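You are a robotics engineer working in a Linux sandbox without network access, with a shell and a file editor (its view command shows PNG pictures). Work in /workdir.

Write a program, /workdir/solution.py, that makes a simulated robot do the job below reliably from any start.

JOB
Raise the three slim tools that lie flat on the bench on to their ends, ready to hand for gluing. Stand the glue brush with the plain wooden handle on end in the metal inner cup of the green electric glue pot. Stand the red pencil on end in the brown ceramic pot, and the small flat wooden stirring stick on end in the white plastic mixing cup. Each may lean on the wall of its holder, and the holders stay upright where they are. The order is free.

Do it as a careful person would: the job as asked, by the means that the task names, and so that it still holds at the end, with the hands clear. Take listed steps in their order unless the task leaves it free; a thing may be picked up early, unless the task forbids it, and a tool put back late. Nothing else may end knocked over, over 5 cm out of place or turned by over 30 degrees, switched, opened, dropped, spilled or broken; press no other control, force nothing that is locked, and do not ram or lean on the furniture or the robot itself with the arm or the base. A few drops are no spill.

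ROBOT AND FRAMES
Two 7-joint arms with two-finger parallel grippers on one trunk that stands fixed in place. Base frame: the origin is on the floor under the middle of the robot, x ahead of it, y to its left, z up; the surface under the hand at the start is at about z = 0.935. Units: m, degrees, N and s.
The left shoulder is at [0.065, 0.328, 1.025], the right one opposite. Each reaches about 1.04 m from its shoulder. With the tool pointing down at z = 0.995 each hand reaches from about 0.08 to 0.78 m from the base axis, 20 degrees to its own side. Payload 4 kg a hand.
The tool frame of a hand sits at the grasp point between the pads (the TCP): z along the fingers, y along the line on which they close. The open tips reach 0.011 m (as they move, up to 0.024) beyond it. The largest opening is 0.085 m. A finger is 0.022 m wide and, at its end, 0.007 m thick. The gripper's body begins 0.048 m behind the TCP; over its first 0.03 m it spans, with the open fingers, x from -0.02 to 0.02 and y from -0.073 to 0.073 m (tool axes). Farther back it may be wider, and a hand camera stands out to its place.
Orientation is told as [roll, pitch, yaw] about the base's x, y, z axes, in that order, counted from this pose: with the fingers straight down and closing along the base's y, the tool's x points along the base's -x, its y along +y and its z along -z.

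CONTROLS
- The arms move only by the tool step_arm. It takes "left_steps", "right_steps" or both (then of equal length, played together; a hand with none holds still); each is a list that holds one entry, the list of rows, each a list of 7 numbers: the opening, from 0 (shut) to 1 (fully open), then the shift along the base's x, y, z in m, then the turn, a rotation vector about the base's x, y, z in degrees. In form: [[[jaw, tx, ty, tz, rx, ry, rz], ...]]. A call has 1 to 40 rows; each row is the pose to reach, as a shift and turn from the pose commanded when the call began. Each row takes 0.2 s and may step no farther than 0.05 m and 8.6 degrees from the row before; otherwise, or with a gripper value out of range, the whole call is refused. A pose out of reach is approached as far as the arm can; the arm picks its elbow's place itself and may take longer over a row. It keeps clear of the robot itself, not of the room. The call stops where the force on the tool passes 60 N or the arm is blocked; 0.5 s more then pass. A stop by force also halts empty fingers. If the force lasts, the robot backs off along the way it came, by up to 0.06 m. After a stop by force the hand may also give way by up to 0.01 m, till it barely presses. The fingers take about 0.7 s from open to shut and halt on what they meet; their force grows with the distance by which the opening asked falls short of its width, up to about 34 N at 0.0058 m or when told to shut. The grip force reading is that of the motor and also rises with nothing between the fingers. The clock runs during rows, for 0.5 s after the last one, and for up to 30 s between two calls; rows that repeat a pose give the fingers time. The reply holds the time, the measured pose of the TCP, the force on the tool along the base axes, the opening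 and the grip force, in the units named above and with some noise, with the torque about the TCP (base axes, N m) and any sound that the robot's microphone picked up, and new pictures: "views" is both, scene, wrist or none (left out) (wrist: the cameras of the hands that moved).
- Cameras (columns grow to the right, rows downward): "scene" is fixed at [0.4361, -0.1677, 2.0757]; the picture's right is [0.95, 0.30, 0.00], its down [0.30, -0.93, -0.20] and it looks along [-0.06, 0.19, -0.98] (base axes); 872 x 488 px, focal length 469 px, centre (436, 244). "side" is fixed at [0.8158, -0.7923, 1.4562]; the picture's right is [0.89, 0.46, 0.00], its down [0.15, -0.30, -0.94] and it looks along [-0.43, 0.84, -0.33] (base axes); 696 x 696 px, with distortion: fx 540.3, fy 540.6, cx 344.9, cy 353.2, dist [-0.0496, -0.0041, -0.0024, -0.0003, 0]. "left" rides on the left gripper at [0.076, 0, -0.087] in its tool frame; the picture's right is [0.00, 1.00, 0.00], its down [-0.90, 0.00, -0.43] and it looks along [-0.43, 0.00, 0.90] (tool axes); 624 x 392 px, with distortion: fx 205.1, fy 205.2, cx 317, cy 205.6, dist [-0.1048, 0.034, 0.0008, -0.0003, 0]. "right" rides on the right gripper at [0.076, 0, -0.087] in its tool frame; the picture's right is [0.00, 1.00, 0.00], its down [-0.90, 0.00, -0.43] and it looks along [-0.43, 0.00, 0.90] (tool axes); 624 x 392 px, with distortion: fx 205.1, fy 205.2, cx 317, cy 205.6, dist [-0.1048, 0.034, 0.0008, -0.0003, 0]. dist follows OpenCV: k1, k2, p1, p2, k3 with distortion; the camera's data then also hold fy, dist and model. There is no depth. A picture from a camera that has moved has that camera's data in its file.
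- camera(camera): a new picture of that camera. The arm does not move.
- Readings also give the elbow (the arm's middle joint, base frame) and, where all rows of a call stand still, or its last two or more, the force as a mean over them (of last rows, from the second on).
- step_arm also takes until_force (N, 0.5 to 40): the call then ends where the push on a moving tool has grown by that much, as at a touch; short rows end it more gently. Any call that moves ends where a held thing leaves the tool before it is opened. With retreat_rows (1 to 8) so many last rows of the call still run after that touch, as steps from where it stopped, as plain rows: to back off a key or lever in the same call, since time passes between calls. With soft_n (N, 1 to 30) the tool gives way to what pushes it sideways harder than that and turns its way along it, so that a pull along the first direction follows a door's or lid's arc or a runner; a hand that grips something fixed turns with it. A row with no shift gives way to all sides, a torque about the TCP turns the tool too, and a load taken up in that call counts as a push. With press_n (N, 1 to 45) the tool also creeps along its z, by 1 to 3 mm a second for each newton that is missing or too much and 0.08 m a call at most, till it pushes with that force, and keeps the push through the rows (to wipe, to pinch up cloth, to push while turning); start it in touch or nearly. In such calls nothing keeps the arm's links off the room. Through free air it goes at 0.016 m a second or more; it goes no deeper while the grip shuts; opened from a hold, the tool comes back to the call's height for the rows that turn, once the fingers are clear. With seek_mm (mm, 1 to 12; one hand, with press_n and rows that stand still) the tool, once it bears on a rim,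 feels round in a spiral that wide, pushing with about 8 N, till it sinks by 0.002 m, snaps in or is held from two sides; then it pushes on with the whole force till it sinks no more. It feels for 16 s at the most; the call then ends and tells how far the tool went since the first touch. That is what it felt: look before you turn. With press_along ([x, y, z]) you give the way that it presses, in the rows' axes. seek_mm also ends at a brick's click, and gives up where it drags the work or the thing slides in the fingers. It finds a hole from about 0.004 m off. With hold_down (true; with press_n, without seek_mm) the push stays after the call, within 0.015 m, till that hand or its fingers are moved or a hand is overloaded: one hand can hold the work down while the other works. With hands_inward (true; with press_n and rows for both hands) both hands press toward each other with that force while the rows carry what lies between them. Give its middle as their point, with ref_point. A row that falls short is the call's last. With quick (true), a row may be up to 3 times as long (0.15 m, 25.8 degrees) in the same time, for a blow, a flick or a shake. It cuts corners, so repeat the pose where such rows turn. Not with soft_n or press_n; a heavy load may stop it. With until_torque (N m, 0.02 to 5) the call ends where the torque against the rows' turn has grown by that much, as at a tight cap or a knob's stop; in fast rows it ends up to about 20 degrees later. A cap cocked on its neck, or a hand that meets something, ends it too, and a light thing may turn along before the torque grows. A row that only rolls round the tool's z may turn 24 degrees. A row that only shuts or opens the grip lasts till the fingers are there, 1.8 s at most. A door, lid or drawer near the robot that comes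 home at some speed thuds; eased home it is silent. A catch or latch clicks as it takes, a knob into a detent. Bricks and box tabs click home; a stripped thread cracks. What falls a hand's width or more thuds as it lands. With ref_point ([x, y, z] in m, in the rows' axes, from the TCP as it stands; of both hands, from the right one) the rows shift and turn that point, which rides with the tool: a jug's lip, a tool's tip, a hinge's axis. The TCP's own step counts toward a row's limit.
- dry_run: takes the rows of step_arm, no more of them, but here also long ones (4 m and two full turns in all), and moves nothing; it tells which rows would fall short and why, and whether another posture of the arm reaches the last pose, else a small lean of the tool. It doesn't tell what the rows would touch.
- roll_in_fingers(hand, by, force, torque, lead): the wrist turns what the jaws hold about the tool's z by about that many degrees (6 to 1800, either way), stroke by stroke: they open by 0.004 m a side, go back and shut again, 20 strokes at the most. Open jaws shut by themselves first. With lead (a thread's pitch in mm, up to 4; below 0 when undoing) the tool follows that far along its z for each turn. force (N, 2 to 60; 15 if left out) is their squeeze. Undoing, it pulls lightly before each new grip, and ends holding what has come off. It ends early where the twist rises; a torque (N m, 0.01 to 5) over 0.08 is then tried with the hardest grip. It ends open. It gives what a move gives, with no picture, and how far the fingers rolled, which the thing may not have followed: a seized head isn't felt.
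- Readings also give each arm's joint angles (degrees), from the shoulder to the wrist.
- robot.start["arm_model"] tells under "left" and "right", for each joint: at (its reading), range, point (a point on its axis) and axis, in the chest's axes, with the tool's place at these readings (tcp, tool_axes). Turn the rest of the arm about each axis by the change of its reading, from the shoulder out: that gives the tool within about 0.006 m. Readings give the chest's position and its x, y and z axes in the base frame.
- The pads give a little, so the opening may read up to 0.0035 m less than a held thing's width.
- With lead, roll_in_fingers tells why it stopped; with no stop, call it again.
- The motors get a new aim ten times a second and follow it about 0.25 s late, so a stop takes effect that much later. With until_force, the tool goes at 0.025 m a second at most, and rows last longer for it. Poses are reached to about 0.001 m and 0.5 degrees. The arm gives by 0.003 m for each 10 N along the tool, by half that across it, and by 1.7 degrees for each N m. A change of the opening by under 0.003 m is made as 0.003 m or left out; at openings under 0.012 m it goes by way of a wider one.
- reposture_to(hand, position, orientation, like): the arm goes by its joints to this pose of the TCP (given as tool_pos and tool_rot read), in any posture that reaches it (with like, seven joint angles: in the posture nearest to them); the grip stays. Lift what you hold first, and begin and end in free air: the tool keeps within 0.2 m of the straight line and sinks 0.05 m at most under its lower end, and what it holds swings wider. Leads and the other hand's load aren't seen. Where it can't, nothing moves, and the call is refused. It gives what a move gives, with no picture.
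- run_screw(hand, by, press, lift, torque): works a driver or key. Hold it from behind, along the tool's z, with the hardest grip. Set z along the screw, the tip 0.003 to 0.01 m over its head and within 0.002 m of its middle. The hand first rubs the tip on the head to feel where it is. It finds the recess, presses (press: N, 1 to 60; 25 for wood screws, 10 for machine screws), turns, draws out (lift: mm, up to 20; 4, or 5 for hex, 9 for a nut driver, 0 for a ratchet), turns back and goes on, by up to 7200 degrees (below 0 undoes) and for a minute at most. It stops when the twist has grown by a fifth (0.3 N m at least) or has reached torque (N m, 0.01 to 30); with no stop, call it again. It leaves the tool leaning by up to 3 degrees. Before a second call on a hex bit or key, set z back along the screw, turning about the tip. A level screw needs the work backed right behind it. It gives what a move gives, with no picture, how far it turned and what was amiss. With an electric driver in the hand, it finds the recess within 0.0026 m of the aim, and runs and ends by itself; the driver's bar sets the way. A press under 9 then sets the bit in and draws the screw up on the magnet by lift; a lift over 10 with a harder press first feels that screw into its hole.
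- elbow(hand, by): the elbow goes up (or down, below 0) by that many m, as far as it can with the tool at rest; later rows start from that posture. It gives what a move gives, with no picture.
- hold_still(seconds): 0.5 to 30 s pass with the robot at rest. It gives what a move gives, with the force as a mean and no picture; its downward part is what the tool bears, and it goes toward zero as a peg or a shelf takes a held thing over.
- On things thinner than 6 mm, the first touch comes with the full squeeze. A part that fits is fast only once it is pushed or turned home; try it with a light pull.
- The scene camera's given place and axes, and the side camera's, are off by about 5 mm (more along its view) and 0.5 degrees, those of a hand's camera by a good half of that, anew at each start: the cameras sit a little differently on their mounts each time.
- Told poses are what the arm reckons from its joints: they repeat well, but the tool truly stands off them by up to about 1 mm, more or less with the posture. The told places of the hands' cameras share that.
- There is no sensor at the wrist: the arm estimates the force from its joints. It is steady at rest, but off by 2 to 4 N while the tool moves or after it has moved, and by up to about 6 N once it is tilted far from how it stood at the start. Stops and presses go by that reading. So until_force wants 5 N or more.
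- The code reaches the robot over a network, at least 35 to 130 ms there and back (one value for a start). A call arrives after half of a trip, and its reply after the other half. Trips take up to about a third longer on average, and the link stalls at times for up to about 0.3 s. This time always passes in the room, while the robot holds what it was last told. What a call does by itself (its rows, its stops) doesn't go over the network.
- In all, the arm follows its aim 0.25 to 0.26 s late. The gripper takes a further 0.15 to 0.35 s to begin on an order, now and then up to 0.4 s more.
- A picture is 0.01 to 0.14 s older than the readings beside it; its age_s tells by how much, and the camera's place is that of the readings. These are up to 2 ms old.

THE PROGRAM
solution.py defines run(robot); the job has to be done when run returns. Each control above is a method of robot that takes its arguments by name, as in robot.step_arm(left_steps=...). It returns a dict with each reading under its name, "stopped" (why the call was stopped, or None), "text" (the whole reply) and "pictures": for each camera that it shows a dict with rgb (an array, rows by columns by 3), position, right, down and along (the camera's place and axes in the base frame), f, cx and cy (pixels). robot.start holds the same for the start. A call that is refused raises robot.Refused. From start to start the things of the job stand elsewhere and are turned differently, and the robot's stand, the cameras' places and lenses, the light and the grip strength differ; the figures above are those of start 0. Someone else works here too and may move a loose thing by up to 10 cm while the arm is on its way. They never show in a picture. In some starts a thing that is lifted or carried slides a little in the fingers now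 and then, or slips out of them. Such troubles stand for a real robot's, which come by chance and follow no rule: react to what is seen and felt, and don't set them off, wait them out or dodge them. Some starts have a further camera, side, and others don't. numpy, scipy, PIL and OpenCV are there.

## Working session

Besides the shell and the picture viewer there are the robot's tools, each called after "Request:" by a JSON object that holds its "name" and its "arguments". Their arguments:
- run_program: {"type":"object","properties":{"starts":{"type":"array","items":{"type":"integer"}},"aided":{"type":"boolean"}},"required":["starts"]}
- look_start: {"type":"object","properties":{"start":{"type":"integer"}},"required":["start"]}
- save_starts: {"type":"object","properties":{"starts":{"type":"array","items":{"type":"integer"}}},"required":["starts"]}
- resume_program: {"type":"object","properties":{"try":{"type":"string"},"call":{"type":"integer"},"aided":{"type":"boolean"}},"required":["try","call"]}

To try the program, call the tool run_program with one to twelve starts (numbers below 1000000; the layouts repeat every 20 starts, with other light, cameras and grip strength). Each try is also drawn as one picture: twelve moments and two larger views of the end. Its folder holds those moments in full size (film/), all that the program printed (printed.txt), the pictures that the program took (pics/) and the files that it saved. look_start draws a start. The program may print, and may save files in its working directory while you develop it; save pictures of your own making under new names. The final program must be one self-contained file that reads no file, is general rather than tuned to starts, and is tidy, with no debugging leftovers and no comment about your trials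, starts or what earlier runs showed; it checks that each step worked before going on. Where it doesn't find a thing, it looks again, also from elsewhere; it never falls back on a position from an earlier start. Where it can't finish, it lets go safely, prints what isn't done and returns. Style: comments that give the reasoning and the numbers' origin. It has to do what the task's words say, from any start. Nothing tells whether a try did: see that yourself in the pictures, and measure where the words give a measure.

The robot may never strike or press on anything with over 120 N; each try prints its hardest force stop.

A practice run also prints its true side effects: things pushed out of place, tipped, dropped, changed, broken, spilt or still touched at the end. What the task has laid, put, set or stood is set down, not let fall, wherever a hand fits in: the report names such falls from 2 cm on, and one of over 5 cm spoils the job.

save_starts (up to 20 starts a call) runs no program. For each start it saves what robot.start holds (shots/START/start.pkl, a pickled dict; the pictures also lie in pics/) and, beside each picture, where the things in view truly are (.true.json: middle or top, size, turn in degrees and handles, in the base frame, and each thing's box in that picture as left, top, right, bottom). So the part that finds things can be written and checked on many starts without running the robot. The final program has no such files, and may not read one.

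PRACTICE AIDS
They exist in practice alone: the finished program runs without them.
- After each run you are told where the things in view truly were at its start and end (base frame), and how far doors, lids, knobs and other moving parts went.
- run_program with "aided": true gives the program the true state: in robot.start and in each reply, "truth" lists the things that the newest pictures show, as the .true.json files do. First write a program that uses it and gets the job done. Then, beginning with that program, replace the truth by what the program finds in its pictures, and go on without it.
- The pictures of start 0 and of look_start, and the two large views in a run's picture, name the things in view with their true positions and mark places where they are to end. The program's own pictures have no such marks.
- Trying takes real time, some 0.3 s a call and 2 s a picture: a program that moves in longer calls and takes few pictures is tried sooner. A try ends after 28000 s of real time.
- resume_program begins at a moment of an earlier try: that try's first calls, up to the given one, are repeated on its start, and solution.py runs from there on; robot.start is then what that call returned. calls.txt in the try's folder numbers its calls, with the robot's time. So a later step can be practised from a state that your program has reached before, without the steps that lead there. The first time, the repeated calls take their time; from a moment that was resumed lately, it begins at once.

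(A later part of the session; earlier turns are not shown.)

```bash
cd /workdir; cat dev/p1_head.py dev/p2_see.py
```

```text
"""Stand the glue brush, the pencil and the stirring stick on end in their holders.

For each tool: find it and its holder, plan a pinch near its upper end, look again from close by,
grip, swing it upright, look at tool and holder once more, lower it to the holder's floor, let go
and see that it stands. All lengths are in m, all angles in degrees, places in the base frame.
"""
import contextlib
import itertools
from collections import namedtuple

import cv2
import numpy as np
from scipy import ndimage
from scipy.spatial import distance
from scipy.spatial.transform import Rotation

# ---------------------------------------------------------------------------------------------
# The things. Sizes are those of the things themselves; every place is found in the pictures.
# ---------------------------------------------------------------------------------------------
BENCH = 0.935                   # height of the bench top, from the task
UP = np.array([0.0, 0.0, 1.0])

# A cue compares two rings about a holder's axis at the height of its rim (0: well inside, 1: just
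# inside, 2: the rim, 3: just outside). The first exceeds the second by so much in this mix of the
# channels (bright, red, yellow). Each figure is about half of what pictures usually show.
Cue = namedtuple("Cue", "ring other mix contrast")
BRIGHT, WARM, METAL = (1, 0, 0), (0, 1, 1), (1, -2, -2)

# radius and rim: of the mouth. gap: between the rings of the cues; it spans the wall as it shows.
# floor: height of the inside floor. A tool is let go with its foot off the axis by offset, close to
# the wall, and leaning on toward it by lean, so that it all but touches the rim. So steep, its foot
# doesn't slide away, as it would from the middle.
Holder = namedtuple("Holder", "name radius rim gap floor lean offset cues")
POT = Holder("glue pot", 0.0535, BENCH + 0.150, 0.005, BENCH + 0.0535, 8.5, 0.027,
             (Cue(2, 3, METAL, 0.15), Cue(2, 1, BRIGHT, 0.10)))                 # a thin bright ring
JAR = Holder("brown pot", 0.028, BENCH + 0.085, 0.004, BENCH + 0.005, 5.7, 0.010,
             (Cue(2, 1, BRIGHT, 0.55), Cue(2, 0, BRIGHT, 0.55)))                # a dark disc
CUP = Holder("mixing cup", 0.038, BENCH + 0.085, 0.003, BENCH + 0.005, 8.5, 0.020,
             (Cue(3, 1, WARM, 0.15), Cue(2, 3, METAL, 0.30), Cue(2, 0, BRIGHT, 0.10)))  # grey disc

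# A part of a tool reaches from begin to end, counted from the foot. It differs from the bench on
# both its sides by low to high in the channels (bright, red, yellow), and has this share in a match.
Part = namedtuple("Part", "begin end share low high")

# holds: distances from the middle, toward the upper end, at which the tool may be pinched.
Tool = namedtuple("Tool", "name length width thick holds holder parts")
BRUSH = Tool("glue brush", 0.200, 0.014, 0.016, (0.040, 0.055, 0.070), POT, (
    Part(0.000, 0.026, 0.25, (0.20, -0.10, 0.12), (2.50, 0.15, 0.70)),          # yellow bristles
    Part(0.028, 0.055, 0.30, (-1.40, -0.35, -0.45), (1.00, -0.07, -0.04)),      # grey ferrule
    Part(0.057, 0.200, 0.45, (0.25, -0.04, -0.02), (3.00, 0.30, 0.50))))        # wooden handle
PENCIL = Tool("pencil", 0.172, 0.008, 0.008, (0.032, 0.046, 0.060), JAR, (
    Part(0.012, 0.149, 0.90, (-2.00, 0.22, -0.60), (0.90, 1.50, 0.20)),         # red lacquer
    Part(0.151, 0.162, 0.10, (-1.00, -0.35, -0.45), (1.00, 0.02, -0.04))))      # grey ferrule
STICK = Tool("stirring stick", 0.160, 0.012, 0.006, (0.034, 0.047, 0.060), CUP, (
    Part(0.000, 0.160, 1.00, (0.24, -0.06, -0.06), (0.75, 0.10, 0.16)),))       # pale wood
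TOOLS = (BRUSH, STICK, PENCIL)

# A tool in space: its lower end (the brush's bristles) and the unit vector from there to its top.
Rod = namedtuple("Rod", "foot axis")


def unit(v):
    return v / np.linalg.norm(v, axis=-1, keepdims=True)


def heading(angle):
    """The level unit vector at this angle from the base's x."""
    a = np.radians(angle)
    return np.stack([np.cos(a), np.sin(a), 0 * a], -1)


def wrap(angle):
    return (angle + 180.0) % 360.0 - 180.0


def along_rod(rod, length, count):
    """Evenly spaced points from foot to top; rods may be stacked along leading axes."""
    steps = np.linspace(0, length, count)[:, None]
    return rod.foot[..., None, :] + steps * rod.axis[..., None, :]


# ---------------------------------------------------------------------------------------------
# Seeing
# ---------------------------------------------------------------------------------------------
class View:
    """A picture that can be read at points in space. Its three channels are logarithms, so their
    differences between neighbouring places depend on neither exposure nor colour cast."""

    def __init__(self, picture, opening=None):
        self.position = np.array(picture["position"], np.float32)
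        self.axes = np.array([picture["right"], picture["down"], picture["along"]], np.float32)
        self.focal = picture["f"], picture.get("fy", picture["f"])
        self.centre = picture["cx"], picture["cy"]
        self.lens = picture.get("dist", [0.0] * 5)
        r, g, b = np.moveaxis(np.log(picture["rgb"].astype(np.float32) + 8), -1, 0)
        self.channels = np.dstack([(r + g + b) / 3, r - g, g - b])      # bright, red, yellow
        if opening is not None:
            self.hide_fingers(opening)

    def pixels(self, local):
        """Columns and rows of points given in the camera's axes."""
        depth = np.maximum(local[..., 2], 1e-3)
        x, y = local[..., 0] / depth, local[..., 1] / depth
        k1, k2, p1, p2, k3 = self.lens
        r = np.minimum(x * x + y * y, 4.5)      # beyond the corners the polynomial may fold back
        gain = 1 + r * (k1 + r * (k2 + r * k3)) + 2 * (p1 * y + p2 * x) * (r < 4.5)
        return (self.centre[0] + self.focal[0] * (x * gain + p2 * r),
                self.centre[1] + self.focal[1] * (y * gain + p1 * r))

    def hide_fingers(self, opening):
        """Blanks the hand's own fingers and palm. Their outline is measured in a hand's picture,
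        in focal lengths from its centre; the fingers part by 4.5 of these for each m of opening."""
        rows, columns = np.indices(self.channels.shape[:2])
        aside = np.abs(columns - self.centre[0]) / self.focal[0] - 4.5 * opening
        down = (rows - self.centre[1]) / self.focal[1]
        edge = np.interp(aside, [0.11, 0.20, 0.37, 1.05], [0.10, 0.33, 0.35, 0.92])
        self.channels[((aside > -0.015) & (down > edge)) | (down > 0.72)] = np.nan

    def hide(self, tool, rod):
        """Blanks a tool that is in the way, with a few pixels to spare."""
        mask = np.zeros(self.channels.shape[:2], np.uint8)
        for point in along_rod(rod, tool.length, 80):
            local = self.axes @ (point - self.position)
            size = 2.5 + self.focal[0] * tool.width / 2 / local[2]
            cv2.circle(mask, np.int32(np.round(self.pixels(local))).tolist(), round(size), 1, -1)
        self.channels[mask > 0] = np.nan
        return self

    def at(self, points):
        """The channels at a grid of points (rows, columns, 3); nan where they aren't in view."""
        local = (points.astype(np.float32) - self.position) @ self.axes.T
        columns, rows = self.pixels(local)
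        return cv2.remap(self.channels, np.float32(columns), np.float32(rows), cv2.INTER_LINEAR,
                         borderValue=(np.nan,) * 3)

    def bench_colour(self, centre):
        """The bench's channels about this point: of what is there, it is the brighter half."""
        span = np.linspace(-0.12, 0.12, 25)
        colours = self.at(level_grid(centre, 0.0, span, span)).reshape(-1, 3)
        colours = colours[~np.isnan(colours[:, 0])]
        if not len(colours):
            return np.zeros(3, np.float32)
        return np.median(colours[colours[:, 0] >= np.median(colours[:, 0])], 0)

    def error(self, point):
        """How far off a place at a known height may be: the camera's place and aim are off by
        about 1.5 % of its distance, and a slanting view draws that out over the bench."""
        sight = self.position - point
        return 0.015 * np.linalg.norm(sight) / max(unit(sight)[2], 0.1) ** 2

    def grain(self, point):
        """The size of a pixel at this point."""
        return np.linalg.norm(point - self.position) / self.focal[0]


UNSEEN = 0.3                    # what a hidden piece counts in a match that runs from 0 to 1
SOFT = (0.22, 0.08, 0.10)       # so far off a part's colours, it counts nothing
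BENCH_SPREAD = (0.8, 0.15, 0.18)    # so far the bench's own channels vary, with shadows


def level_grid(centre, angle, along, across):
    return (np.float32(centre + along[:, None] * heading(angle))[:, None]
            + np.float32(across[:, None] * heading(angle + 90)))


def peak(score, places):
    """The best score, and the middle of the places around it that score all but as well."""
    weight = np.maximum(0, score - score.max() + 0.02)
    regions = ndimage.label(weight > 0, np.ones((3,) * score.ndim))[0]
    top = regions == regions.flat[score.argmax()]
    return score.max(), weight[top] @ places[top] / weight[top].sum()


def match_rim(view, holder, near, reach, step, possible):
    """The score and the place [x, y] of the best match for the holder's rim about near."""
    centre = np.array([*near, holder.rim])
    gap = max(holder.gap, 1.3 * view.grain(centre))
    radii = holder.radius + np.array([-0.55 * holder.radius, -gap, 0, gap])
    margin, count = int(radii[-1] / step) + 2, round(reach / step)
    span = np.arange(-count - margin, count + margin + 1) * step
    grid = level_grid(centre, 0.0, span, span)
    flat = view.at(grid)
    mixes = [flat @ np.float32(cue.mix) / cue.contrast for cue in holder.cues]
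    total, seen, directions = 0, 0, heading(np.arange(0, 360, 10.0))[:, :2]
    for direction in directions:
        rings = [np.s_[i:i + 2 * count + 1, j:j + 2 * count + 1]
                 for i, j in margin + np.int32(np.round(radii[:, None] * direction / step))]
        fits = [mix[rings[cue.ring]] - mix[rings[cue.other]] for mix, cue in zip(mixes, holder.cues)]
        shown = ~np.isnan(fits[0])
        total = total + np.where(shown, np.clip(np.fmin.reduce(fits), -0.3, 1), 0)
        seen = seen + shown
    score = total / np.maximum(seen, 0.65 * len(directions))     # a part of the rim may be hidden
    places = grid[margin:-margin, margin:-margin, :2]
    return peak(score * possible(places), places)


def has_green_housing(view, place):
    """Tells the glue pot from other metal rings. A seventh to a half of the way round its housing
    shows, and is greener than anything else about."""
    ring = np.array([*place, POT.rim - 0.06]) + 0.075 * heading(np.arange(0, 360, 10.0))
    return np.mean(view.at(ring[None])[..., 1] < -0.05) > 0.08


def part_fits(flat, bench, tool, step, gap):
    """For a strip of picture whose columns run along the tool: how well each spot, held against
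    its two sides, looks like each of the tool's parts. The outermost columns are used up."""
    flank = round((tool.width / 2 + gap) / step)
    core = np.ones(2 * round(0.25 * tool.width / step) + 1, np.float32)
    smooth = np.float32([0.25, 0.5, 0.25])
    middle = np.stack(cv2.split(cv2.sepFilter2D(flat, -1, core / len(core), smooth)))
    sides = np.stack(cv2.split(cv2.sepFilter2D(flat, -1, smooth, smooth)))
    if tool is PENCIL:          # a glint may whiten its top facet, but not those beside it
        across = np.ones((1, 2 * round(0.003 / step) + 1), np.uint8)
        middle[1] = cv2.dilate(np.nan_to_num(flat[..., 1]), across)
    # A tool may overhang the bench's edge. Where something else is beside it, the bench stands in.
    bench = bench[:, None, None]
    foreign = (np.abs(sides - bench) > np.float32(BENCH_SPREAD)[:, None, None]).any(0)
    sides = np.where(foreign, bench, sides)
    left, right = (middle - np.roll(sides, shift, 2) for shift in (flank, -flank))
    for difference in (left, right):
        difference[0] += 2.5 * difference[2]    # knots and shade darken wood, but make it yellower
    least, most = np.minimum(left, right), np.maximum(left, right)
    most[0] = least[0]          # one side may lie in the tool's shadow
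    # With the bench on one side only, a bright strip may be no more than the edge itself.
    trust = 1 - np.float32(0.4) * (np.roll(foreign, flank, 1) ^ np.roll(foreign, -flank, 1))
    for part in tool.parts:
        low, high, soft = np.float32([part.low, part.high, SOFT])[..., None, None]
        fit = trust * np.clip(1 - (np.maximum(low - least, most - high) / soft).max(0), 0, 1)
        yield part, np.where(np.isnan(fit), np.float32(UNSEEN), fit)


def match_rod(view, tool, near, reach, angles, step, possible):
    """The score and [x, y of the middle, angle from foot to top] of the lying tool's best match."""
    centre = np.array([*near, BENCH + 0.7 * tool.thick])
    gap, pace = max(0.003, 1.3 * view.grain(centre)), 2 * step      # pace: along the tool
    half, beyond = round(tool.length / 2 / pace), round(0.016 / pace)
    count, margin = round(reach / pace), round((tool.width / 2 + gap) / step)
    along = np.arange(-count - half - beyond, count + half + beyond + 1) * pace
    across = np.arange(-2 * count - margin, 2 * count + margin + 1) * step
    bench, scores, places = view.bench_colour(centre), [], []
    for angle in angles:
        grid, score = level_grid(centre, angle, along, across), 0
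        for part, fit in part_fits(view.at(grid), bench, tool, step, gap):
            first, last = (beyond + round(2 * half * at / tool.length) for at in (part.begin, part.end))
            # What runs on beyond a part's end is something longer, like a piano key.
            windows = [(first, last, 1.0), (first - beyond, first, -0.2), (last, last + beyond, -0.2)]
            sums = np.cumsum(fit[:, margin:-margin], 0)
            for a, b, weight in windows:
                mean = (sums[b:][:2 * count + 1] - sums[a:][:2 * count + 1]) / (b - a)
                score = score + part.share * weight * mean
        place = grid[half + beyond:-half - beyond, margin:-margin]
        place[..., 2] = angle
        scores.append(score * possible(place[..., :2]))
        places.append(place)
    return peak(np.array(scores), np.array(places))


def match(view, thing, near, reach, possible):
    """Searches the square about near coarsely, and then the best place in it finely."""
    if isinstance(thing, Holder):
        place = match_rim(view, thing, near, reach, 0.002, possible)[1]
        score, place = match_rim(view, thing, place, 0.004, 0.0005, possible)
        return score * (thing is not POT or has_green_housing(view, place)), place
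    angles = np.arange(0, 180 if thing is STICK else 360, 4.0)
    place = match_rod(view, thing, near, reach, angles, 0.0025, possible)[1]
    return match_rod(view, thing, place[:2], 0.012, place[2] + np.arange(-4, 4.1, 0.5), 0.0007, possible)


def match_standing(view, tool, centre):
    """For each way in which the tool can lean in its holder: how well the picture shows it so.
    An upright tool is lit from the side and seen against anything, so all that is asked is a
    strip of its width and of one colour, wood's or lacquer's, that differs from both its sides."""
    holder = tool.holder
    inner = holder.radius - tool.width / 2
    ring = heading(np.arange(0, 360, 6.0))
    disc = np.array([[x, y, 0] for x, y in itertools.product(np.linspace(-1, 1, 15), repeat=2)
                     if np.hypot(x, y) <= 1])
    rest = np.repeat(np.array([*centre, holder.rim]) + inner * ring, len(disc), 0)
    foot = np.tile(np.array([*centre, holder.floor]) + inner * disc, (len(ring), 1))
    axis = unit(rest - foot)
    # From the rim up to 0.025 short of the top, where a pencil's lacquer ends.
    steps = np.linspace(0.003, tool.length - 0.025 - np.linalg.norm(rest - foot, axis=1), 12).T
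    points = rest[:, None] + steps[..., None] * axis[:, None]
    across = np.cross(axis, unit(rest - view.position))[:, None]
    side, scale, scores = unit(across), np.float32([0.25, 0.10, 0.10]), []
    least_red = np.nanmedian(view.channels[..., 1]) + (0.25 if tool is PENCIL else -0.03)
    for error in (-0.003, 0.0, 0.003):      # of the camera's place
        middle, *flanks = (view.at(points + side * (error + k * (tool.width / 2 + 0.003)))
                           for k in (0, 1, -1))
        apart = np.minimum(*[np.linalg.norm((middle - flank) / scale, axis=-1) for flank in flanks])
        drift = np.linalg.norm((middle - middle[:, 5:6]) / scale, axis=-1)
        fit = np.clip(np.minimum(apart, 2.5 - drift), 0, 1) * (middle[..., 1] > least_red)
        scores.append(np.nan_to_num(fit, nan=UNSEEN).mean(1))
    # Seen within 30 degrees of end-on, any speck would pass for the tool.
    return np.max(scores, 0) * (np.linalg.norm(across[:, 0], axis=1) > 0.5)
```

```bash
cd /workdir; cat dev/p3_plan.py
```

```text
# ---------------------------------------------------------------------------------------------
# Planning. A pose is [x, y, z, yaw, pitch, bank]. Pitch swings the hand about the line on which
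# the fingers close, which is what stands a pinched tool up; bank then leans it to the side.
# ---------------------------------------------------------------------------------------------
DOWN = np.diag([-1.0, 1.0, -1.0])   # the tool's axes at roll = pitch = yaw = 0
FULL = 0.085                        # largest opening
PICK_OPENING = 0.032                # 0.009 to spare on each side of the widest tool
RELEASE_OPENING = 0.040
TIP_REACH = 0.024                   # of the nearly shut fingertips beyond the TCP
TIP_HALF = 0.011                    # half a finger's width
HOVER = 0.10                        # above the pinch: fingertips and tool clear the small holders
TRAVEL = BENCH + 0.235              # TCP height at which the fingertips clear a standing pencil
OVER_RIM = 0.03                     # of the tool's foot, before it is lowered
DRAW_BACK = 0.07                    # along the fingers, after letting go
CAMERA_AT = np.array([0.076, 0.0, -0.087])      # in the tool frame, from the task
MAST = (-0.07, 0.0)                 # of the robot's head, as measured in the scene pictures
OWN_GAP = 0.125                     # the robot halts a link this near its mast or its other arm
DETOURS = list(itertools.product((-0.06, 0.0, 0.06), (-0.06, 0.0, 0.06), (0.0, 0.06)))    # halfway
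SIDES = {"left": 1.0, "right": -1.0}
REJECT = 100.0                      # a plan that costs this much is not carried out


def rotation(rpy):
    return Rotation.from_euler("xyz", rpy, degrees=True).as_matrix() @ DOWN


def axes_of(pose):
    """The tool's axes as columns, for poses stacked in any shape."""
    ahead, pitch, bank = heading(pose[..., 3]), np.radians(pose[..., 4:5]), np.radians(pose[..., 5:])
    up = np.cos(bank) * UP - np.sin(bank) * np.cross(UP, ahead)
    x = -np.cos(pitch) * ahead + np.sin(pitch) * up
    z = -np.sin(pitch) * ahead - np.cos(pitch) * up
    return np.stack([x, np.cross(z, x), z], -1)


def pose_of(position, axes):
    yaw, bank, pitch = Rotation.from_matrix(axes @ DOWN).as_euler("ZXY", degrees=True)
    return np.array([*position, yaw, pitch, bank])


def to_world(pose, points):
    """Points in the tool frame, (..., n, 3), placed by poses (..., 6)."""
    return pose[..., None, :3] + points @ np.swapaxes(axes_of(pose), -1, -2)


def placed(pose, held):
    """Where a rod that is held so in the tool frame is when the hand is at the pose."""
    return Rod(pose[:3] + axes_of(pose) @ held.foot, axes_of(pose) @ held.axis)


def with_yaw_near(pose, other):
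    return np.array([*pose[:3], other[3] + wrap(pose[3] - other[3]), *pose[4:]])


def raised(pose, by):
    out = np.array(pose, float)
    out[..., 2] += by
    return out


def at_least(pose, height):
    return raised(pose, np.maximum(0.0, height - pose[..., 2]))


def backed(pose, by):
    """The pose drawn back along the fingers."""
    out = np.array(pose, float)
    out[..., :3] -= np.expand_dims(by, -1) * axes_of(pose)[..., 2]
    return out


def between(corners, counts):
    """Straight legs through corner poses, with so many steps each: (..., sum(counts), 6)."""
    legs = [a[..., None, :] + np.arange(1, n + 1)[:, None] / n * (b - a)[..., None, :]
            for a, b, n in zip(corners, corners[1:], counts)]
    return np.concatenate(legs, -2)


def parking(hand):
    """Beside the work, high enough to swing the hand round, and out of the scene camera's way."""
    return np.array([0.29, 0.46 * SIDES[hand], BENCH + 0.255])


class Arm:
    """The arm's kinematics, to tell beforehand how near a path takes each joint to its end."""

    def __init__(self, start, hand):
        model, chest = start["arm_model"][hand], np.array(start["chest axes"])
        origin = np.array(start["chest position"])
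        self.at = np.array(model["at"])
        self.low, self.high = np.array(model["range"]).T
        self.points = origin + np.array(model["point"] + [model["tcp"]]) @ chest
        self.axes = unit(np.array(model["axis"]) @ chest)
        self.tool = (np.array(model["tool_axes"]) @ chest).T
        self.cross = [np.cross(np.eye(3), axis) for axis in self.axes]
        self.postures = self.parked_postures(hand)
        # Its links have to keep off the mast and off the other arm, parked as its mirror image.
        mast = np.array([[*MAST, z] for z in np.arange(1.1, 1.7, 0.07)])
        self.obstacles = np.vstack([mast, self.links(self.forward(self.postures)[0])[0] * [1, -1, 1]])

    def forward(self, q):
        """For joint angles (n, 7): points on the 7 axes and the TCP, the axes, the tool's axes."""
        angle = np.radians(q - self.at)[..., None, None]
        turn = np.broadcast_to(np.eye(3), (len(q), 3, 3))
        points, axes = [np.broadcast_to(self.points[0], (len(q), 3))], []
        for j, k in enumerate(self.cross):
            axes.append(turn @ self.axes[j])
            turn = turn @ (np.eye(3) + np.sin(angle[:, j]) * k + (1 - np.cos(angle[:, j])) * (k @ k))
            points.append(points[-1] + turn @ (self.points[j + 1] - self.points[j]))
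        return np.stack(points, 1), np.stack(axes, 1), turn @ self.tool

    @staticmethod
    def links(points):
        """Points 0.07 apart or so from the shoulder by the elbow and the wrist to the TCP."""
        return between([points[:, joint] for joint in (1, 3, 5, 7)], [6, 5, 4])

    def step(self, q, pose):
        """The smallest joint move toward the pose: the arm's own way of following rows."""
        points, axes, tool = self.forward(q)
        twist = 0.5 * np.cross(tool, axes_of(pose), axis=1).sum(2)
        error = np.concatenate([pose[:, :3] - points[:, 7], twist], 1)
        jacobian = np.concatenate([np.cross(axes, points[:, 7:] - points[:, :7]), axes], 2)
        gram = np.swapaxes(jacobian, 1, 2) @ jacobian + 1e-4 * np.eye(6)
        return np.degrees(jacobian @ np.linalg.solve(gram, error[..., None]))[..., 0], points

    def follow(self, q, paths):
        """Joint angles at the end of paths (n, steps, 6), and what each path costs the joints."""
        spare, low, near = np.full((3, len(q)), np.inf)
        jerk, miss = np.zeros((2, len(q)))
        for pose in np.swapaxes(paths, 0, 1):
            before = q
            for _ in range(2):
                move, points = self.step(q, pose)
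                q = q + np.clip(move, -40, 40)
            spare = np.minimum(spare, np.minimum(q - self.low, self.high - q).min(1))
            jerk = np.maximum(jerk, np.abs(q - before).max(1))
            miss = np.maximum(miss, np.linalg.norm(points[:, 7] - pose[:, :3], axis=1))
            low = np.minimum(low, points[:, 3, 2])
            apart = distance.cdist(self.links(points).reshape(-1, 3), self.obstacles)
            near = np.minimum(near, apart.reshape(len(q), -1).min(1))
        # 15 degrees to spare cover the few by which the arm departs from this model. Big joint
        # moves for a small step mean a singular posture. The elbow is to stay over everything.
        cost = (np.maximum(0, 15 - spare) ** 2 / 15 + 0.3 * np.maximum(0, jerk - 22)
                + 100 * np.maximum(0, BENCH + 0.30 - low) + crowding(near - OWN_GAP, 0.09))
        return q, cost + REJECT * ((spare < 2) | (miss > 0.02) | (near < OWN_GAP))

    def parked_postures(self, hand):
        """Postures at the parking place with the elbow up and out: shoulder and wrist bent either
        way, each with the hand rolled to four angles across the last joint's range."""
        q = np.array([[-110.0, 18.0, -115.0, 86.0, 17.0, 98.0, 60.0]])
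        pose = np.array([[*parking(hand), 90 * SIDES[hand], 0.0, 0.0]])
        for _ in range(20):
            q = q + 0.5 * self.step(q, pose)[0]
        q1, q2, q3, q4, q5, q6, _ = q[0]
        return np.array([[*shoulder, q4, *wrist, roll]
                         for shoulder in ((q1, q2, q3), (q1 + 180, -q2, q3 + 180))
                         for wrist in ((q5, q6), (q5 - 180, -q6)) for roll in (-135, -45, 45, 135)])

    def pose(self, q):
        points, _, tool = self.forward(q[None])
        return pose_of(points[0, 7], tool[0])


def hand_spheres(opening):
    """Spheres [x, y, z, radius] in the tool frame that cover the hand, as seen from the side."""
    half = opening / 2
    spheres = [[0, 0, -0.095, 0.042], [0, 0, -0.14, 0.046], [0, 0, -0.19, 0.046],   # palm, wrist
               [0, 0, -0.24, 0.048], [0, 0, -0.30, 0.060],
               [-0.038, 0, -0.10, 0.032], [0.078, 0, -0.098, 0.027]]                # boxes on it
    for s in (1, -1):
        spheres += [[0.006, s * (half + 0.003), 0.017, 0.007],                      # fingertip
                    [-0.006, s * (half + 0.003), 0.017, 0.007],
                    [0, s * (half + 0.005), 0.0, 0.012],
                    [0, s * (half + 0.018), -0.022, 0.016],                         # linkage
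                    [0, s * (half / 2 + 0.037), -0.043, 0.017],
                    [0, s * 0.054, -0.066, 0.017], [0, s * 0.018, -0.048, 0.022],
                    [0.075, s * 0.028, -0.147, 0.026]]                              # white plate
    return np.array(spheres)


class Room:
    """What hand and tool must keep off: upright cylinders, balls and the back of the bench."""

    def __init__(self, pot):
        # Posts are [x, y, radius, top]. These are the robot's mast and shoulders.
        self.posts = [[*MAST, 0.06, 2.0], [0.06, 0.33, 0.06, 1.09], [0.06, -0.33, 0.06, 1.09]]
        self.balls = []     # [x, y, z, radius]
        # Till the glue pot is found, the hands keep to the front two thirds of their reach.
        self.edge, self.clutter, self.shelf = 0.20, 0.42, 0.60
        if pot is not None:
            # As measured in the pictures: the bench begins 0.5 before the pot's axis, the piano
            # keys and trays 0.235 and the shelf 0.04. Then the pot's housing, the thermometer on
            # its far rim, the glue jar and the bottles.
            x, y = pot
            self.edge, self.clutter, self.shelf = x - 0.5, x - 0.235, x - 0.04
            self.posts += [[x, y, 0.080, BENCH + 0.130], [x + 0.05, y, 0.012, BENCH + 0.195],
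                           [x - 0.01, y + 0.20, 0.040, BENCH + 0.10],
                           [x + 0.11, y + 0.31, 0.11, BENCH + 0.30]]

    def gaps(self, points):
        """The distance from each point to the nearest obstacle (the bench top is not one)."""
        x, y, z = np.moveaxis(points.astype(np.float32), -1, 0)

        def corner(side, above):
            outside = np.hypot(np.maximum(side, 0), np.maximum(above, 0))
            return outside + np.minimum(np.maximum(side, above), 0)

        # The keys and trays are up to 0.055 high; the shelf's underside is 0.44 above the bench.
        gap = np.minimum(corner(self.clutter - x, z - BENCH - 0.055),
                         corner(self.shelf - x, BENCH + 0.44 - z))
        for px, py, radius, top in self.posts:
            gap = np.minimum(gap, corner(np.hypot(x - px, y - py) - radius, z - top))
        for px, py, pz, radius in self.balls:
            gap = np.minimum(gap, np.sqrt((x - px) ** 2 + (y - py) ** 2 + (z - pz) ** 2) - radius)
        return gap

    def hand_gap(self, poses, opening):
        """The hand's least clearance along paths (n, steps, 6); only fingers may near the bench."""
        spheres = hand_spheres(opening)
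        points = to_world(poses, spheres[:, :3])
        over_bench = np.where(spheres[:, 2] < -0.03, points[..., 2] - BENCH, 1.0)
        return (np.minimum(self.gaps(points), over_bench) - spheres[:, 3]).min((-1, -2))

    def carry_cost(self, poses, held, tool):
        """What paths (n, steps, 6) cost with the tool in the hand (one rod for each path): for want
        of room, and for each bit of the way that isn't over free bench, where a slip does least harm."""
        points = to_world(poses, along_rod(held, tool.length, 8)[:, None])
        gap = (np.minimum(self.gaps(points), points[..., 2] - BENCH) - tool.width / 2).min((-1, -2))
        below = self.gaps(points * [1, 1, 0] + (BENCH + 0.02) * UP)
        harm = (below < 0.015) + 4 * np.clip((self.edge + 0.05 - points[..., 0]) / 0.05, 0, 1)
        return (crowding(self.hand_gap(poses[:, 1::2], tool.width), 0.04) + crowding(gap, 0.022)
                + 8 * harm.mean((-1, -2)))


def crowding(gap, wanted):
    """The cost of a clearance: none at the wanted one, 20 at a touch, and rising fast beyond."""
    return 20 * np.maximum(0, 1 - gap / wanted) ** 2 + 4000 * np.maximum(0, -gap)


def viewing_pose(target, yaw, pitch, away):
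    """The poses from which the hand's camera sees the target straight along the fingers, which is
    the middle of the part of its picture that they leave free."""
    pose = np.stack(np.broadcast_arrays(0.0, 0.0, 0.0, yaw, pitch, 0.0), -1)
    pose[..., :3] = target - axes_of(pose) @ CAMERA_AT
    return backed(pose, away)


# flip: the end that lies as the rod's top goes down. tilt: of the fingers toward the end that goes
# down; the hand's camera is on that side too, so that it sees the holder. hold: as in Tool.holds.
Pinch = namedtuple("Pinch", "flip tilt hold")


def pinch_pose(tool, rod, pinch):
    """The pose that pinches the lying rod, and the rod as it then sits in the tool frame."""
    middle = rod.foot + rod.axis * tool.length / 2
    axis = -rod.axis if pinch.flip else rod.axis
    tilt = np.radians(pinch.tilt)
    position = middle + axis * (pinch.hold + TIP_REACH * np.sin(tilt))
    # The lowest corner of the pads goes right down to the bench: the stick is only 0.006 thick.
    position[2] = BENCH + 0.0005 + TIP_REACH * np.cos(tilt) + TIP_HALF * np.sin(tilt)
    pose = np.array([*position, np.degrees(np.arctan2(axis[1], axis[0])), pinch.tilt, 0.0])
    axes = axes_of(pose)
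    return pose, Rod((middle - axis * tool.length / 2 - position) @ axes, axis @ axes)


def standing_pose(holder, centre, held, yaw, offset):
    """The poses at which held rods stand in the holder. They lean toward the hand: a tool that has
    sagged in the fingers has its foot farther ahead, and so still finds the mouth."""
    slant = np.degrees(np.arctan2(-held.axis[..., 0], -held.axis[..., 2]))
    pose = np.stack(np.broadcast_arrays(0.0, 0.0, 0.0, yaw, -slant - holder.lean, 0.0), -1)
    foot = to_world(pose, held.foot[..., None, :])[..., 0, :]
    pose[..., :3] = np.array([*centre, holder.floor + 0.002]) - offset * heading(yaw) - foot
    return pose


def plan_carry(arm, room, tool, centre, q, begin, held, detours):
    """For n arms that hold the tool at the poses begin: m ways into the holder for each. Returns
    their costs (n, m) and corners (n, m, 4, 6): on the way, viewing the holder, over it, standing."""
    holder = tool.holder
    which, turn, away, bend = [g.ravel() for g in np.meshgrid(
        range(len(q)), np.arange(-240.0, 241.0, 20.0), (0.23, 0.27), range(len(detours)), indexing="ij")]
    held, detour = Rod(held.foot[which], held.axis[which]), np.array(detours)[bend]
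    stand, over = (standing_pose(holder, centre, held, begin[which, 3] + turn, share * holder.offset)
                   for share in (1.0, 0.7))     # the foot enters with room to spare
    over = raised(over, holder.rim - holder.floor + OVER_RIM)
    view = viewing_pose(np.array([*centre, holder.rim]), stand[:, 3], -44.0, away)
    via = (begin[which] + view) / 2
    via[:, :3] += detour
    way = between([begin[which], via, view, over], [8, 8, 4])
    last = between([over, stand, backed(stand, DRAW_BACK)], [3, 2])
    cost = (arm.follow(q[which], np.concatenate([way, last], 1))[1] + np.abs(turn) / 90
            + 15 * np.linalg.norm(detour, axis=1))
    ok = cost < REJECT
    cost[ok] += (room.carry_cost(way[ok], Rod(held.foot[ok], held.axis[ok]), tool)
                 + crowding(room.hand_gap(last[ok], RELEASE_OPENING), 0.025))
    return cost.reshape(len(q), -1), np.stack([via, view, over, stand], 1).reshape(len(q), -1, 4, 6)


Plan = namedtuple("Plan", "cost hand pinch posture pose")


def plan_pick(hand, room, tool, rod, centre):
    """The ways in which this hand can fetch the tool and stand it up. It may set out as it stands
    (posture None), or after changing to one of its parked postures."""
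    flips = (False,) if tool is BRUSH else (False, True)    # the bristles go into the glue
    pinches = [Pinch(*p) for p in itertools.product(flips, (0, 15, 30), tool.holds)]
    poses, helds = zip(*[pinch_pose(tool, rod, pinch) for pinch in pinches])
    poses, held = np.array(poses), Rod(*map(np.array, zip(*helds)))
    cost = crowding(room.hand_gap(between([raised(poses, HOVER), poses], [6]), PICK_OPENING), 0.02)
    # Upright pads have the longest hold on the tool, and near its middle the least twist to bear.
    cost += [p.tilt / 15 + 60 * (p.hold - tool.holds[0]) for p in pinches]

    postures = np.vstack([hand.joints, hand.arm.postures])
    starts = np.array([hand.aim] + [hand.arm.pose(q) for q in hand.arm.postures])
    i, j, k = np.indices((len(pinches), len(postures), 2)).reshape(3, -1)
    goal = poses[i].copy()
    turn = wrap(goal[:, 3] - starts[j, 3])
    goal[:, 3] = starts[j, 3] + turn - k * 360 * np.sign(turn)      # the short or the long way round
    keep = np.abs(goal[:, 3] - starts[j, 3]) < np.where(j == 0, 270, 120)
    i, j, goal = i[keep], j[keep], goal[keep]
    way = between(approach(starts[j], goal) + [goal, raised(goal, HOVER)], [2, 16, 3, 3, 3])
    q, strain = hand.arm.follow(postures[j], way)
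    cost = cost[i] + strain + 4 * (j > 0) + np.abs(goal[:, 3] - starts[j, 3]) / 180

    best = np.argsort(cost)[:200]
    best = best[cost[best] < REJECT]
    if not len(best):
        return []
    i, j, goal = i[best], j[best], goal[best]
    cost = cost[best] + plan_carry(hand.arm, room, tool, centre, q[best], raised(goal, HOVER),
                                   Rod(held.foot[i], held.axis[i]), [0.02 * UP])[0].min(1)
    return [Plan(cost[n], hand, pinches[i[n]], postures[j[n]] if j[n] else None, goal[n])
            for n in np.flatnonzero(cost < REJECT)]


def approach(start, goal):
    """The corners of the way from start to hovering over goal: up, across and down."""
    return [start, at_least(start, TRAVEL), at_least(goal, TRAVEL), raised(goal, HOVER)]
```

```bash
cd /workdir; cat dev/p4_move.py dev/p5_job.py
```

```text
# ---------------------------------------------------------------------------------------------
# Moving
# ---------------------------------------------------------------------------------------------
class Setback(Exception):
    """A step didn't work. The hands make safe, and the next attempt begins with a new look."""


class Hand:
    """One arm and its gripper: turns paths into rows and keeps the latest readings."""

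    def __init__(self, robot, name):
        self.robot, self.name, self.arm = robot, name, Arm(robot.start, name)
        self.jaw = FULL
        self.note(robot.start)
        self.aim = self.pose        # the pose last commanded; its yaw runs on beyond half a turn
        self.trail = []             # the poses passed since the last pinch

    def note(self, reply):
        self.stopped = reply.get("stopped")
        self.pose = pose_of(reply[self.name + "_tool_pos"], rotation(reply[self.name + "_tool_rot"]))
        self.joints = np.array(reply[self.name + "_joint angles"])
        self.elbow = np.array(reply[self.name + "_elbow"])
        self.opening = reply[self.name + "_opening"]

    def holding(self):
        return self.jaw == 0 and self.opening > 0.003       # empty fingers read 0

    def play(self, poses, **options):
        """Runs the poses as rows. True on arrival."""
        for first in range(0, len(poses), 40):
            part = poses[first:first + 40]
            turns = Rotation.from_matrix(axes_of(part) @ axes_of(self.aim).T).as_rotvec(degrees=True)
            rows = np.c_[np.full(len(part), self.jaw / FULL), part[:, :3] - self.aim[:3], turns]
            steps = {self.name + "_steps": [rows.tolist()]}
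            self.note(self.robot.step_arm(**steps, views="none", **options))
            # How far the hand is from each row, with 0.002 m counted for a degree.
            turned = Rotation.from_matrix(axes_of(part) @ axes_of(self.pose).T).magnitude()
            off = np.maximum(np.linalg.norm(part[:, :3] - self.pose[:3], axis=1), np.degrees(turned) / 500)
            if self.stopped or off[-1] > 0.006:
                self.aim = with_yaw_near(self.pose, part[off.argmin()])
                self.trail += [*part[:off.argmin()], self.aim]
                return False
            self.aim = part[-1]
            self.trail += list(part)
        return True

    def move(self, corners, pace=1.0, **options):
        """Along straight legs through the corners, easing in and out. True on arrival."""
        poses = np.vstack([self.aim, *corners])
        step = np.diff(poses, axis=0)
        # A row may be 0.05 and 8.6 degrees long; this stays a fifth below that.
        effort = np.maximum(np.linalg.norm(step[:, :3], axis=1) / 0.04,
                            (np.hypot(step[:, 3], step[:, 4]) + np.abs(step[:, 5])) / 7.0) / pace
        done = np.r_[0, np.cumsum(effort + 1e-9)]
        count = int(np.ceil(done[-1])) + 2
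        speed = np.minimum(1, (np.minimum(np.arange(count), np.arange(count)[::-1]) + 1) / 3)
        at = np.cumsum(speed) / speed.sum() * done[-1]
        return self.play(np.stack([np.interp(at, done, column) for column in poses.T], 1), **options)

    def go(self, corners, pace=1.0, **options):
        """A move through free air, which has to arrive."""
        if not self.move(corners, pace, **options):
            raise Setback(f"the {self.name} hand didn't arrive ({self.stopped or 'out of reach'})")

    def grip(self, opening):
        """The fingers take up to 0.75 s to begin and 0.7 s to move: 5 rows and the pause after."""
        self.jaw = opening
        self.play(np.tile(self.aim, (5, 1)))

    def reposture(self, q):
        pose = self.arm.pose(q)
        angles = Rotation.from_matrix(axes_of(pose) @ DOWN).as_euler("xyz", degrees=True)
        try:
            self.note(self.robot.reposture_to(hand=self.name, position=pose[:3].tolist(),
                                              orientation=angles.tolist(), like=q.tolist()))
        except self.robot.Refused:
            return False
        self.aim = with_yaw_near(self.pose, pose)
        return not self.stopped

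    def look(self):
        return View(self.robot.camera(camera=self.name)["pictures"][self.name], self.opening)

    def turns(self):
        """Yaws to choose among: a full turn and a little more about the present one."""
        return self.aim[3] + np.arange(-200.0, 201.0, 20.0)

    def travel(self, room, goals, extra=0.0):
        """Up to the height of free travel, and on to the one of the goals that suits best."""
        start = np.tile(self.aim, (len(goals), 1))
        above = at_least(start, TRAVEL)
        way = between([start, above, goals], [3, 20])
        cost = (self.arm.follow(np.tile(self.joints, (len(goals), 1)), way)[1] + extra
                + 3 * crowding(room.hand_gap(way[:, 2:], self.jaw), 0.03)
                + np.abs(goals[:, 3] - start[:, 3]) / 90)
        return cost.min() < REJECT and self.move([above[0], goals[cost.argmin()]])

    def parked(self):
        return np.linalg.norm(self.pose[:3] - parking(self.name)) < 0.02

    def park(self, room):
        """Takes the hand beside the work, and the elbow out beyond the shoulder."""
        goals = np.array([[*parking(self.name), yaw, 0, 0] for yaw in self.turns()])
        if not (self.parked() or self.travel(room, goals)):
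            # No straight way there: by the joints then, from high enough for their wider swing.
            self.move([at_least(self.aim, TRAVEL + 0.06)])
        if not self.parked() or self.elbow[1] * SIDES[self.name] < 0.38:
            nearest = np.linalg.norm(self.arm.postures - self.joints, axis=1).argsort()
            if not any(self.reposture(q) for q in self.arm.postures[nearest[:6]]) and not self.parked():
                raise Setback(f"the {self.name} hand can't get out of the way")

    def make_safe(self):
        """Lays a held tool down again where it was picked up, and draws the hand up from there."""
        if self.holding():
            pinch, way = self.trail[0], self.trail[:0:-1]
            if self.move([pose for pose in way if pose[2] > pinch[2] + 0.02], 0.7):
                self.move([pinch], 0.1, until_force=8)
            if self.holding() and self.pose[2] > pinch[2] + 0.02:
                return          # better kept in the hand than let fall
        if self.jaw == 0:
            self.grip(PICK_OPENING)
        self.move([at_least(self.aim, BENCH + HOVER + TIP_REACH)], 0.5)


# ---------------------------------------------------------------------------------------------
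# The job
# ---------------------------------------------------------------------------------------------
HOLDERS = (POT, CUP, JAR)
# The least score of a match that is believed; other things on the bench stay below it.
SURE = {POT: 0.44, CUP: 0.55, JAR: 0.72, BRUSH: 0.62, STICK: 0.65, PENCIL: 0.58}
SURE_STANDING = {BRUSH: 0.82, STICK: 0.82, PENCIL: 0.55}    # nothing else about is red
# Where to look for a thing that isn't found: all over the part of the bench that the hands reach.
FRONT = [(0.36, y) for y in (0.2, -0.05, -0.3)] + [(0.27, y) for y in (-0.4, -0.15, 0.1, 0.35)]
BACK = [(0.62, y) for y in (0.15, 0.4, -0.1, -0.35)]
ROUGH = 0.01                    # a place with a larger error wants a closer look
TRIES = 6                       # for each tool


def rod_at(tool, place):
    axis = heading(place[2])
    return Rod(np.array([*place[:2], BENCH + tool.thick / 2]) - axis * tool.length / 2, axis)


class Job:
    def __init__(self, robot):
        self.robot = robot
        self.hands = [Hand(robot, name) for name in SIDES]
        self.places = {}        # [x, y] of the holders, [x, y, angle] of the tools that lie
        self.errors = {}        # how far off each of these may be
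        self.lifted = set()     # tools that may be in their holders
        self.standing = set()   # tools that were seen to be
        self.tried = []         # (tool, hand, *pinch) of the plans that were set out on

    def room(self, without=None):
        room = Room(self.places.get(POT))
        for thing, place in self.places.items():
            if isinstance(thing, Holder):
                room.posts.append([*place, thing.radius, thing.rim])
            elif thing is not without:
                points = along_rod(rod_at(thing, place), thing.length, 12)
                room.balls += [[*point, thing.width / 2] for point in points]
        for tool in self.lifted - {without}:
            # However it has settled, it leans out over the rim by no more than this.
            if tool.holder in self.places:
                room.posts.append([*self.places[tool.holder], tool.holder.radius + 0.03,
                                   tool.holder.floor + tool.length])
        return room

    # ----- finding things -----

    def possible(self, thing):
        """Tells for places whether the thing can be there: that rules out its look-alikes."""
        back = self.room().clutter if POT in self.places else 0.6

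        def test(places):
            x = places[..., 0]
            if thing is POT:
                return x > 0.4
            ok = (x > 0.14) & (x < back + 0.01 * (thing is not STICK) - 0.005)
            if thing is STICK and BRUSH in self.places:     # its handle is of the same wood
                brush = rod_at(BRUSH, self.places[BRUSH])
                off = places - brush.foot[:2]
                along = np.clip(off @ brush.axis[:2], 0, BRUSH.length)
                ok &= np.linalg.norm(off - along[..., None] * brush.axis[:2], axis=-1) > 0.013
            if thing in self.standing:      # seen from above, it passes for one that lies close by
                ok &= np.linalg.norm(places - self.places[thing.holder], axis=-1) > 0.13
            return ok
        return test

    def find(self, view, thing, near, reach):
        """Notes where the view shows the thing, unless a better view has shown it there too."""
        score, place = match(view, thing, near[:2], reach, self.possible(thing))
        error = view.error(np.array([*place[:2], thing.rim if thing in HOLDERS else BENCH]))
        old, old_error = self.places.get(thing), self.errors.get(thing)
        expected = old is not None and np.linalg.norm(place[:2] - old[:2]) < error + old_error
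        # That the best match comes just where the thing was last is evidence in itself.
        if score < SURE[thing] * (1 if not expected else 0.55 if thing in HOLDERS else 0.8):
            return False
        if old is not None and thing in (STICK, PENCIL):
            place[2] = old[2] + wrap(2 * (place[2] - old[2])) / 2   # keep calling the same end foot
        if expected and error > max(old_error, ROUGH):
            return True
        if expected and thing in HOLDERS and old_error < ROUGH:
            place = (place + old) / 2       # cameras in other poses err in other directions
        self.places[thing], self.errors[thing] = place, error
        return True

    def loose(self):
        return HOLDERS + tuple(tool for tool in TOOLS if tool not in self.standing)

    def scene(self):
        return View(self.robot.camera(camera="scene")["pictures"]["scene"])

    def overview(self, things):
        view = self.scene()
        return [thing for thing in things
                if self.find(view, thing, (0.75, 0.0) if thing is POT else (0.36, -0.04), 0.46)]

    def scan(self, view, spot):
        """Brings the things about the spot up to date, and returns those that the view shows."""
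        found = []
        for thing in self.loose():
            # A thing may have been moved by up to 0.1 from where it was known to be.
            near, reach = (self.places[thing][:2], 0.13) if thing in self.places else (spot, 0.2)
            if np.linalg.norm(np.subtract(near, spot[:2])) < 0.25 and self.find(view, thing, near, reach):
                found.append(thing)
        return found

    def make_way(self, hand=None):
        for other in self.hands:
            if other is not hand:
                other.park(self.room())

    def look_at(self, spot, height, slant=0.0, hand=None, unlike=()):
        """The view of a hand's camera on the spot. As far as room allows, its line of sight is by
        slant off the vertical, and 45 degrees off those of the views in unlike."""
        target = np.array([*spot[:2], height])
        for hand in [hand] if hand else self.hands[::1 if spot[1] > -0.05 else -1]:
            self.make_way(hand)
            yaw, pitch = (g.ravel() for g in np.meshgrid(hand.turns(), (0.0, -20.0, -40.0, -60.0)))
            goals = viewing_pose(target, yaw, pitch, 0.27)
            extra = np.abs(pitch + slant) / 7
            for view in unlike:
                alike = axes_of(goals)[..., 2] @ unit(target - view.position)
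                extra += 50 * np.maximum(0, alike - np.cos(np.radians(45)))
            hand.jaw = FULL
            if hand.travel(self.room(), goals, extra):
                break
        return hand.look()

    def locate(self, thing):
        """Has a hand's camera look where the thing is thought to be, and then everywhere."""
        spots = BACK + FRONT if thing is POT else FRONT
        if thing in self.places:
            spots = [self.places[thing][:2]] + spots
        for spot in spots:
            if thing in self.scan(self.look_at(spot, POT.rim if thing is POT else CUP.rim), spot):
                return True
            self.places.pop(thing, None)
        return False

    def survey(self):
        """Finds the tools roughly and the holders exactly: one is the goal, the others in the way."""
        self.make_way()
        self.overview(self.loose())
        for holder in HOLDERS:
            if holder not in self.places or self.errors[holder] > ROUGH:
                self.locate(holder)

    def stands(self, tool, hand=None):
        """Whether two pictures from different sides show the tool in its holder in the same way.
        A hand that has just let go of it is well placed for the first."""
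        centre, views, scores = self.places[tool.holder], [], []
        for count in range(5):
            views.append(hand.look() if hand and not count else
                         self.look_at(centre, tool.holder.rim, 60.0, hand, views))
            scores.append(match_standing(views[-1], tool, centre))
            if count and np.sort(scores, 0)[-2].max() > SURE_STANDING[tool]:
                self.places.pop(tool, None)     # from above it may have passed for a lying one
                return True
        return False

    # ----- fetching a tool -----

    def hover(self, tool):
        """Brings a hand over the tool by the best plan that it can carry through."""
        def cost(plan):         # what has been tried before makes way for something different
            traits = (plan.hand, *plan.pinch)
            return plan.cost + sum(a == b for other, *old in self.tried if other is tool
                                   for a, b in zip(traits, old))

        room, rod = self.room(tool), rod_at(tool, self.places[tool])
        plans = sorted((plan for hand in self.hands
                        for plan in plan_pick(hand, room, tool, rod, self.places[tool.holder])), key=cost)
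        refused = []
        for plan in plans:
            hand, posture = plan.hand, plan.posture
            if (hand, str(posture)) in refused:
                continue
            self.make_way(hand)
            if posture is not None:
                hand.park(room)
                refused += [(hand, str(None)), (hand, str(posture))]
                if not hand.reposture(posture):
                    continue
            self.tried.append((tool, hand, *plan.pinch))
            hand.jaw = FULL
            hand.go(approach(hand.aim, plan.pose)[1:])
            return hand, plan.pinch
        raise Setback("no hand can reach it")

    def fetch(self, tool):
        """Pinches the tool and lifts it. Returns the hand, and the rod as it is held."""
        def aim():
            pose, held = pinch_pose(tool, rod_at(tool, self.places[tool]), pinch)
            way = between([raised(pose, HOVER), pose], [6])
            return with_yaw_near(pose, hand.aim), held, self.room(tool).hand_gap(way, PICK_OPENING)

        def look():
            if tool not in self.scan(hand.look(), self.places[tool][:2]) and not self.locate(tool):
                raise Setback("it isn't found")

        for _ in range(5):
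            hand, pinch = self.hover(tool)
            planned = aim()[2]
            look()
            pose, held, gap = aim()
            if (np.linalg.norm(pose[:3] + HOVER * UP - hand.aim[:3]) > 0.035
                    or abs(pose[3] - hand.aim[3]) > 10 or gap < min(planned - 0.002, 0.008)):
                self.tried.pop()
                continue        # things lie otherwise than the plan had them

            hand.jaw = PICK_OPENING
            hand.go([raised(pose, HOVER)])
            hand.go([raised(pose, 0.02)], 0.5, until_force=8)
            if self.still_there(hand, tool):
                pose, held, _ = aim()
                if self.pinch(hand, tool, pose):
                    self.lift(hand, tool, held)
                    return hand, held
            hand.go([raised(pose, HOVER)], 0.6)
            hand.grip(FULL)
            look()
        raise Setback("it can't be gripped")

    def still_there(self, hand, tool):
        """A last look from just above the tool, which may have been moved as the hand came down.
        It tells the line of the tool exactly, but not its ends: those are shaded or out of sight."""
        view, before, possible = hand.look(), self.places[tool], self.possible(tool)
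        angles = before[2] + np.arange(-5, 5.1, 0.5)
        score, place = match_rod(view, tool, before[:2], 0.008, angles, 0.0007, possible)
        # Moved along itself by 0.02, a tool would fit a tenth better there than here.
        if score < max(0.8 * SURE[tool], match(view, tool, before[:2], 0.06, possible)[0] - 0.07):
            return False
        axis = heading(place[2])[:2]
        place[:2] -= (place[:2] - before[:2]) @ axis * axis
        self.places[tool] = place
        return True

    def pinch(self, hand, tool, pose):
        """The last bit down and the grip. False where the fingers don't get the tool."""
        hand.move([raised(pose, 0.012), pose], 0.1, until_force=8)
        if hand.pose[2] > pose[2] + 0.003:      # a finger has come down on something
            return False
        hand.trail = [hand.aim]
        hand.grip(0.0)
        if not (hand.holding() and hand.opening < tool.width + 0.004):
            hand.grip(PICK_OPENING)
            return False
        del self.places[tool]
        self.lifted.discard(tool)
        return True

    def lift(self, hand, tool, held):
        """Raises the tool, slanting toward free bench where it lay near the edge or other things."""
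        shifts = np.array(list(itertools.product(np.linspace(-0.06, 0.06, 5), repeat=2)))
        clear = raised(hand.aim, 0.012)
        tops = raised(hand.aim, HOVER) + np.pad(shifts, ((0, 0), (0, 4)))
        way = between([np.tile(clear, (len(tops), 1)), tops], [6])
        cost = (self.room(tool).carry_cost(way, Rod(held.foot[None], held.axis[None]), tool)
                + hand.arm.follow(np.tile(hand.joints, (len(tops), 1)), way)[1]
                + 10 * np.linalg.norm(shifts, axis=1))
        hand.go([clear, tops[cost.argmin()]], 0.4)

    # ----- standing it up -----

    def bring(self, hand, tool, held):
        """Carries the tool to where the hand's camera sees the holder, till that is where the plan
        has it. Returns the poses over the holder and standing in it."""
        holder = tool.holder
        for _ in range(3):
            if not hand.holding():
                raise Setback("it slipped out")
            centre = self.places[holder]
            (costs,), (ways,) = plan_carry(hand.arm, self.room(tool), tool, centre, hand.joints[None],
                                           hand.aim[None], Rod(held.foot[None], held.axis[None]), DETOURS)
            if costs.min() >= REJECT:
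                break
            via, view, over, stand = ways[costs.argmin()]
            hand.go([via, view])
            if not self.find(hand.look().hide(tool, placed(hand.pose, held)), holder, centre, 0.13):
                self.overview([holder])
                continue
            shift = np.r_[self.places[holder] - centre, 0, 0, 0, 0]
            if np.linalg.norm(shift) < 0.015:
                return over + shift, stand + shift
        raise Setback(f"it can't be brought to the {holder.name}")

    def glimpse(self, holder):
        """The holder's place as the scene camera has it; nan where an arm hides it. That camera is
        off by up to 0.02, but by the same each time, so it tells well whether a thing has moved."""
        score, place = match(self.scene(), holder, self.places[holder], 0.13, self.possible(holder))
        return place if score > SURE[holder] else np.full(2, np.nan)

    def stand(self, hand, tool, held):
        """Lowers the tool into its holder and lets go."""
        def in_place():
            if not hand.holding():
                raise Setback("it slipped out")
            now = self.glimpse(holder)
            if np.linalg.norm(now - before) > 0.008 or np.linalg.norm(now - self.places[holder]) > 0.035:
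                self.places[holder], self.errors[holder] = now, 2 * ROUGH
                return False
            return True

        holder = tool.holder
        self.lifted.add(tool)
        for _ in range(3):
            over, stand = self.bring(hand, tool, held)
            before = self.glimpse(holder)
            hand.go([over])
            if not in_place():
                continue
            hand.move([raised(over, -OVER_RIM / 2), stand], 0.12, until_force=7)
            # A tool that has slid in the fingers touches the floor early; one on the rim, 0.08 early.
            if in_place() and hand.pose[2] < stand[2] + 0.025:
                hand.grip(RELEASE_OPENING)
                hand.go([backed(hand.aim, DRAW_BACK)], 0.5)
                return
            hand.go([over], 0.5)
        raise Setback(f"it doesn't go into the {holder.name}")

    def attempt(self, tool):
        """One go at the tool, from wherever it is now. True if it then stands in its holder."""
        self.survey()
        if tool.holder not in self.places:
            raise Setback(f"the {tool.holder.name} isn't found")
        if tool in self.lifted and self.stands(tool):
            return True
        if tool not in self.places and not self.locate(tool):
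            raise Setback("it isn't found")
        hand, held = self.fetch(tool)
        self.stand(hand, tool, held)
        return self.stands(tool, hand)

    def run(self):
        for _ in range(TRIES):
            for tool in TOOLS:
                try:
                    if tool not in self.standing and self.attempt(tool):
                        self.standing.add(tool)
                except Setback as setback:
                    print(f"Setback with the {tool.name}: {setback}.")
                    for hand in self.hands:
                        hand.make_safe()
            with contextlib.suppress(Setback):      # a hand that can't park is high and clear
                self.make_way()
                # It has to hold at the end: a tool that seems to lie on the bench is looked into again.
                self.standing -= {tool for tool in self.overview(self.standing) if not self.stands(tool)}
                self.make_way()
            if len(self.standing) == len(TOOLS):
                break
        for tool in TOOLS:
            if tool not in self.standing:
                print(f"Not done: the {tool.name} isn't seen standing in the {tool.holder.name}.")


def run(robot):
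    Job(robot).run()
```

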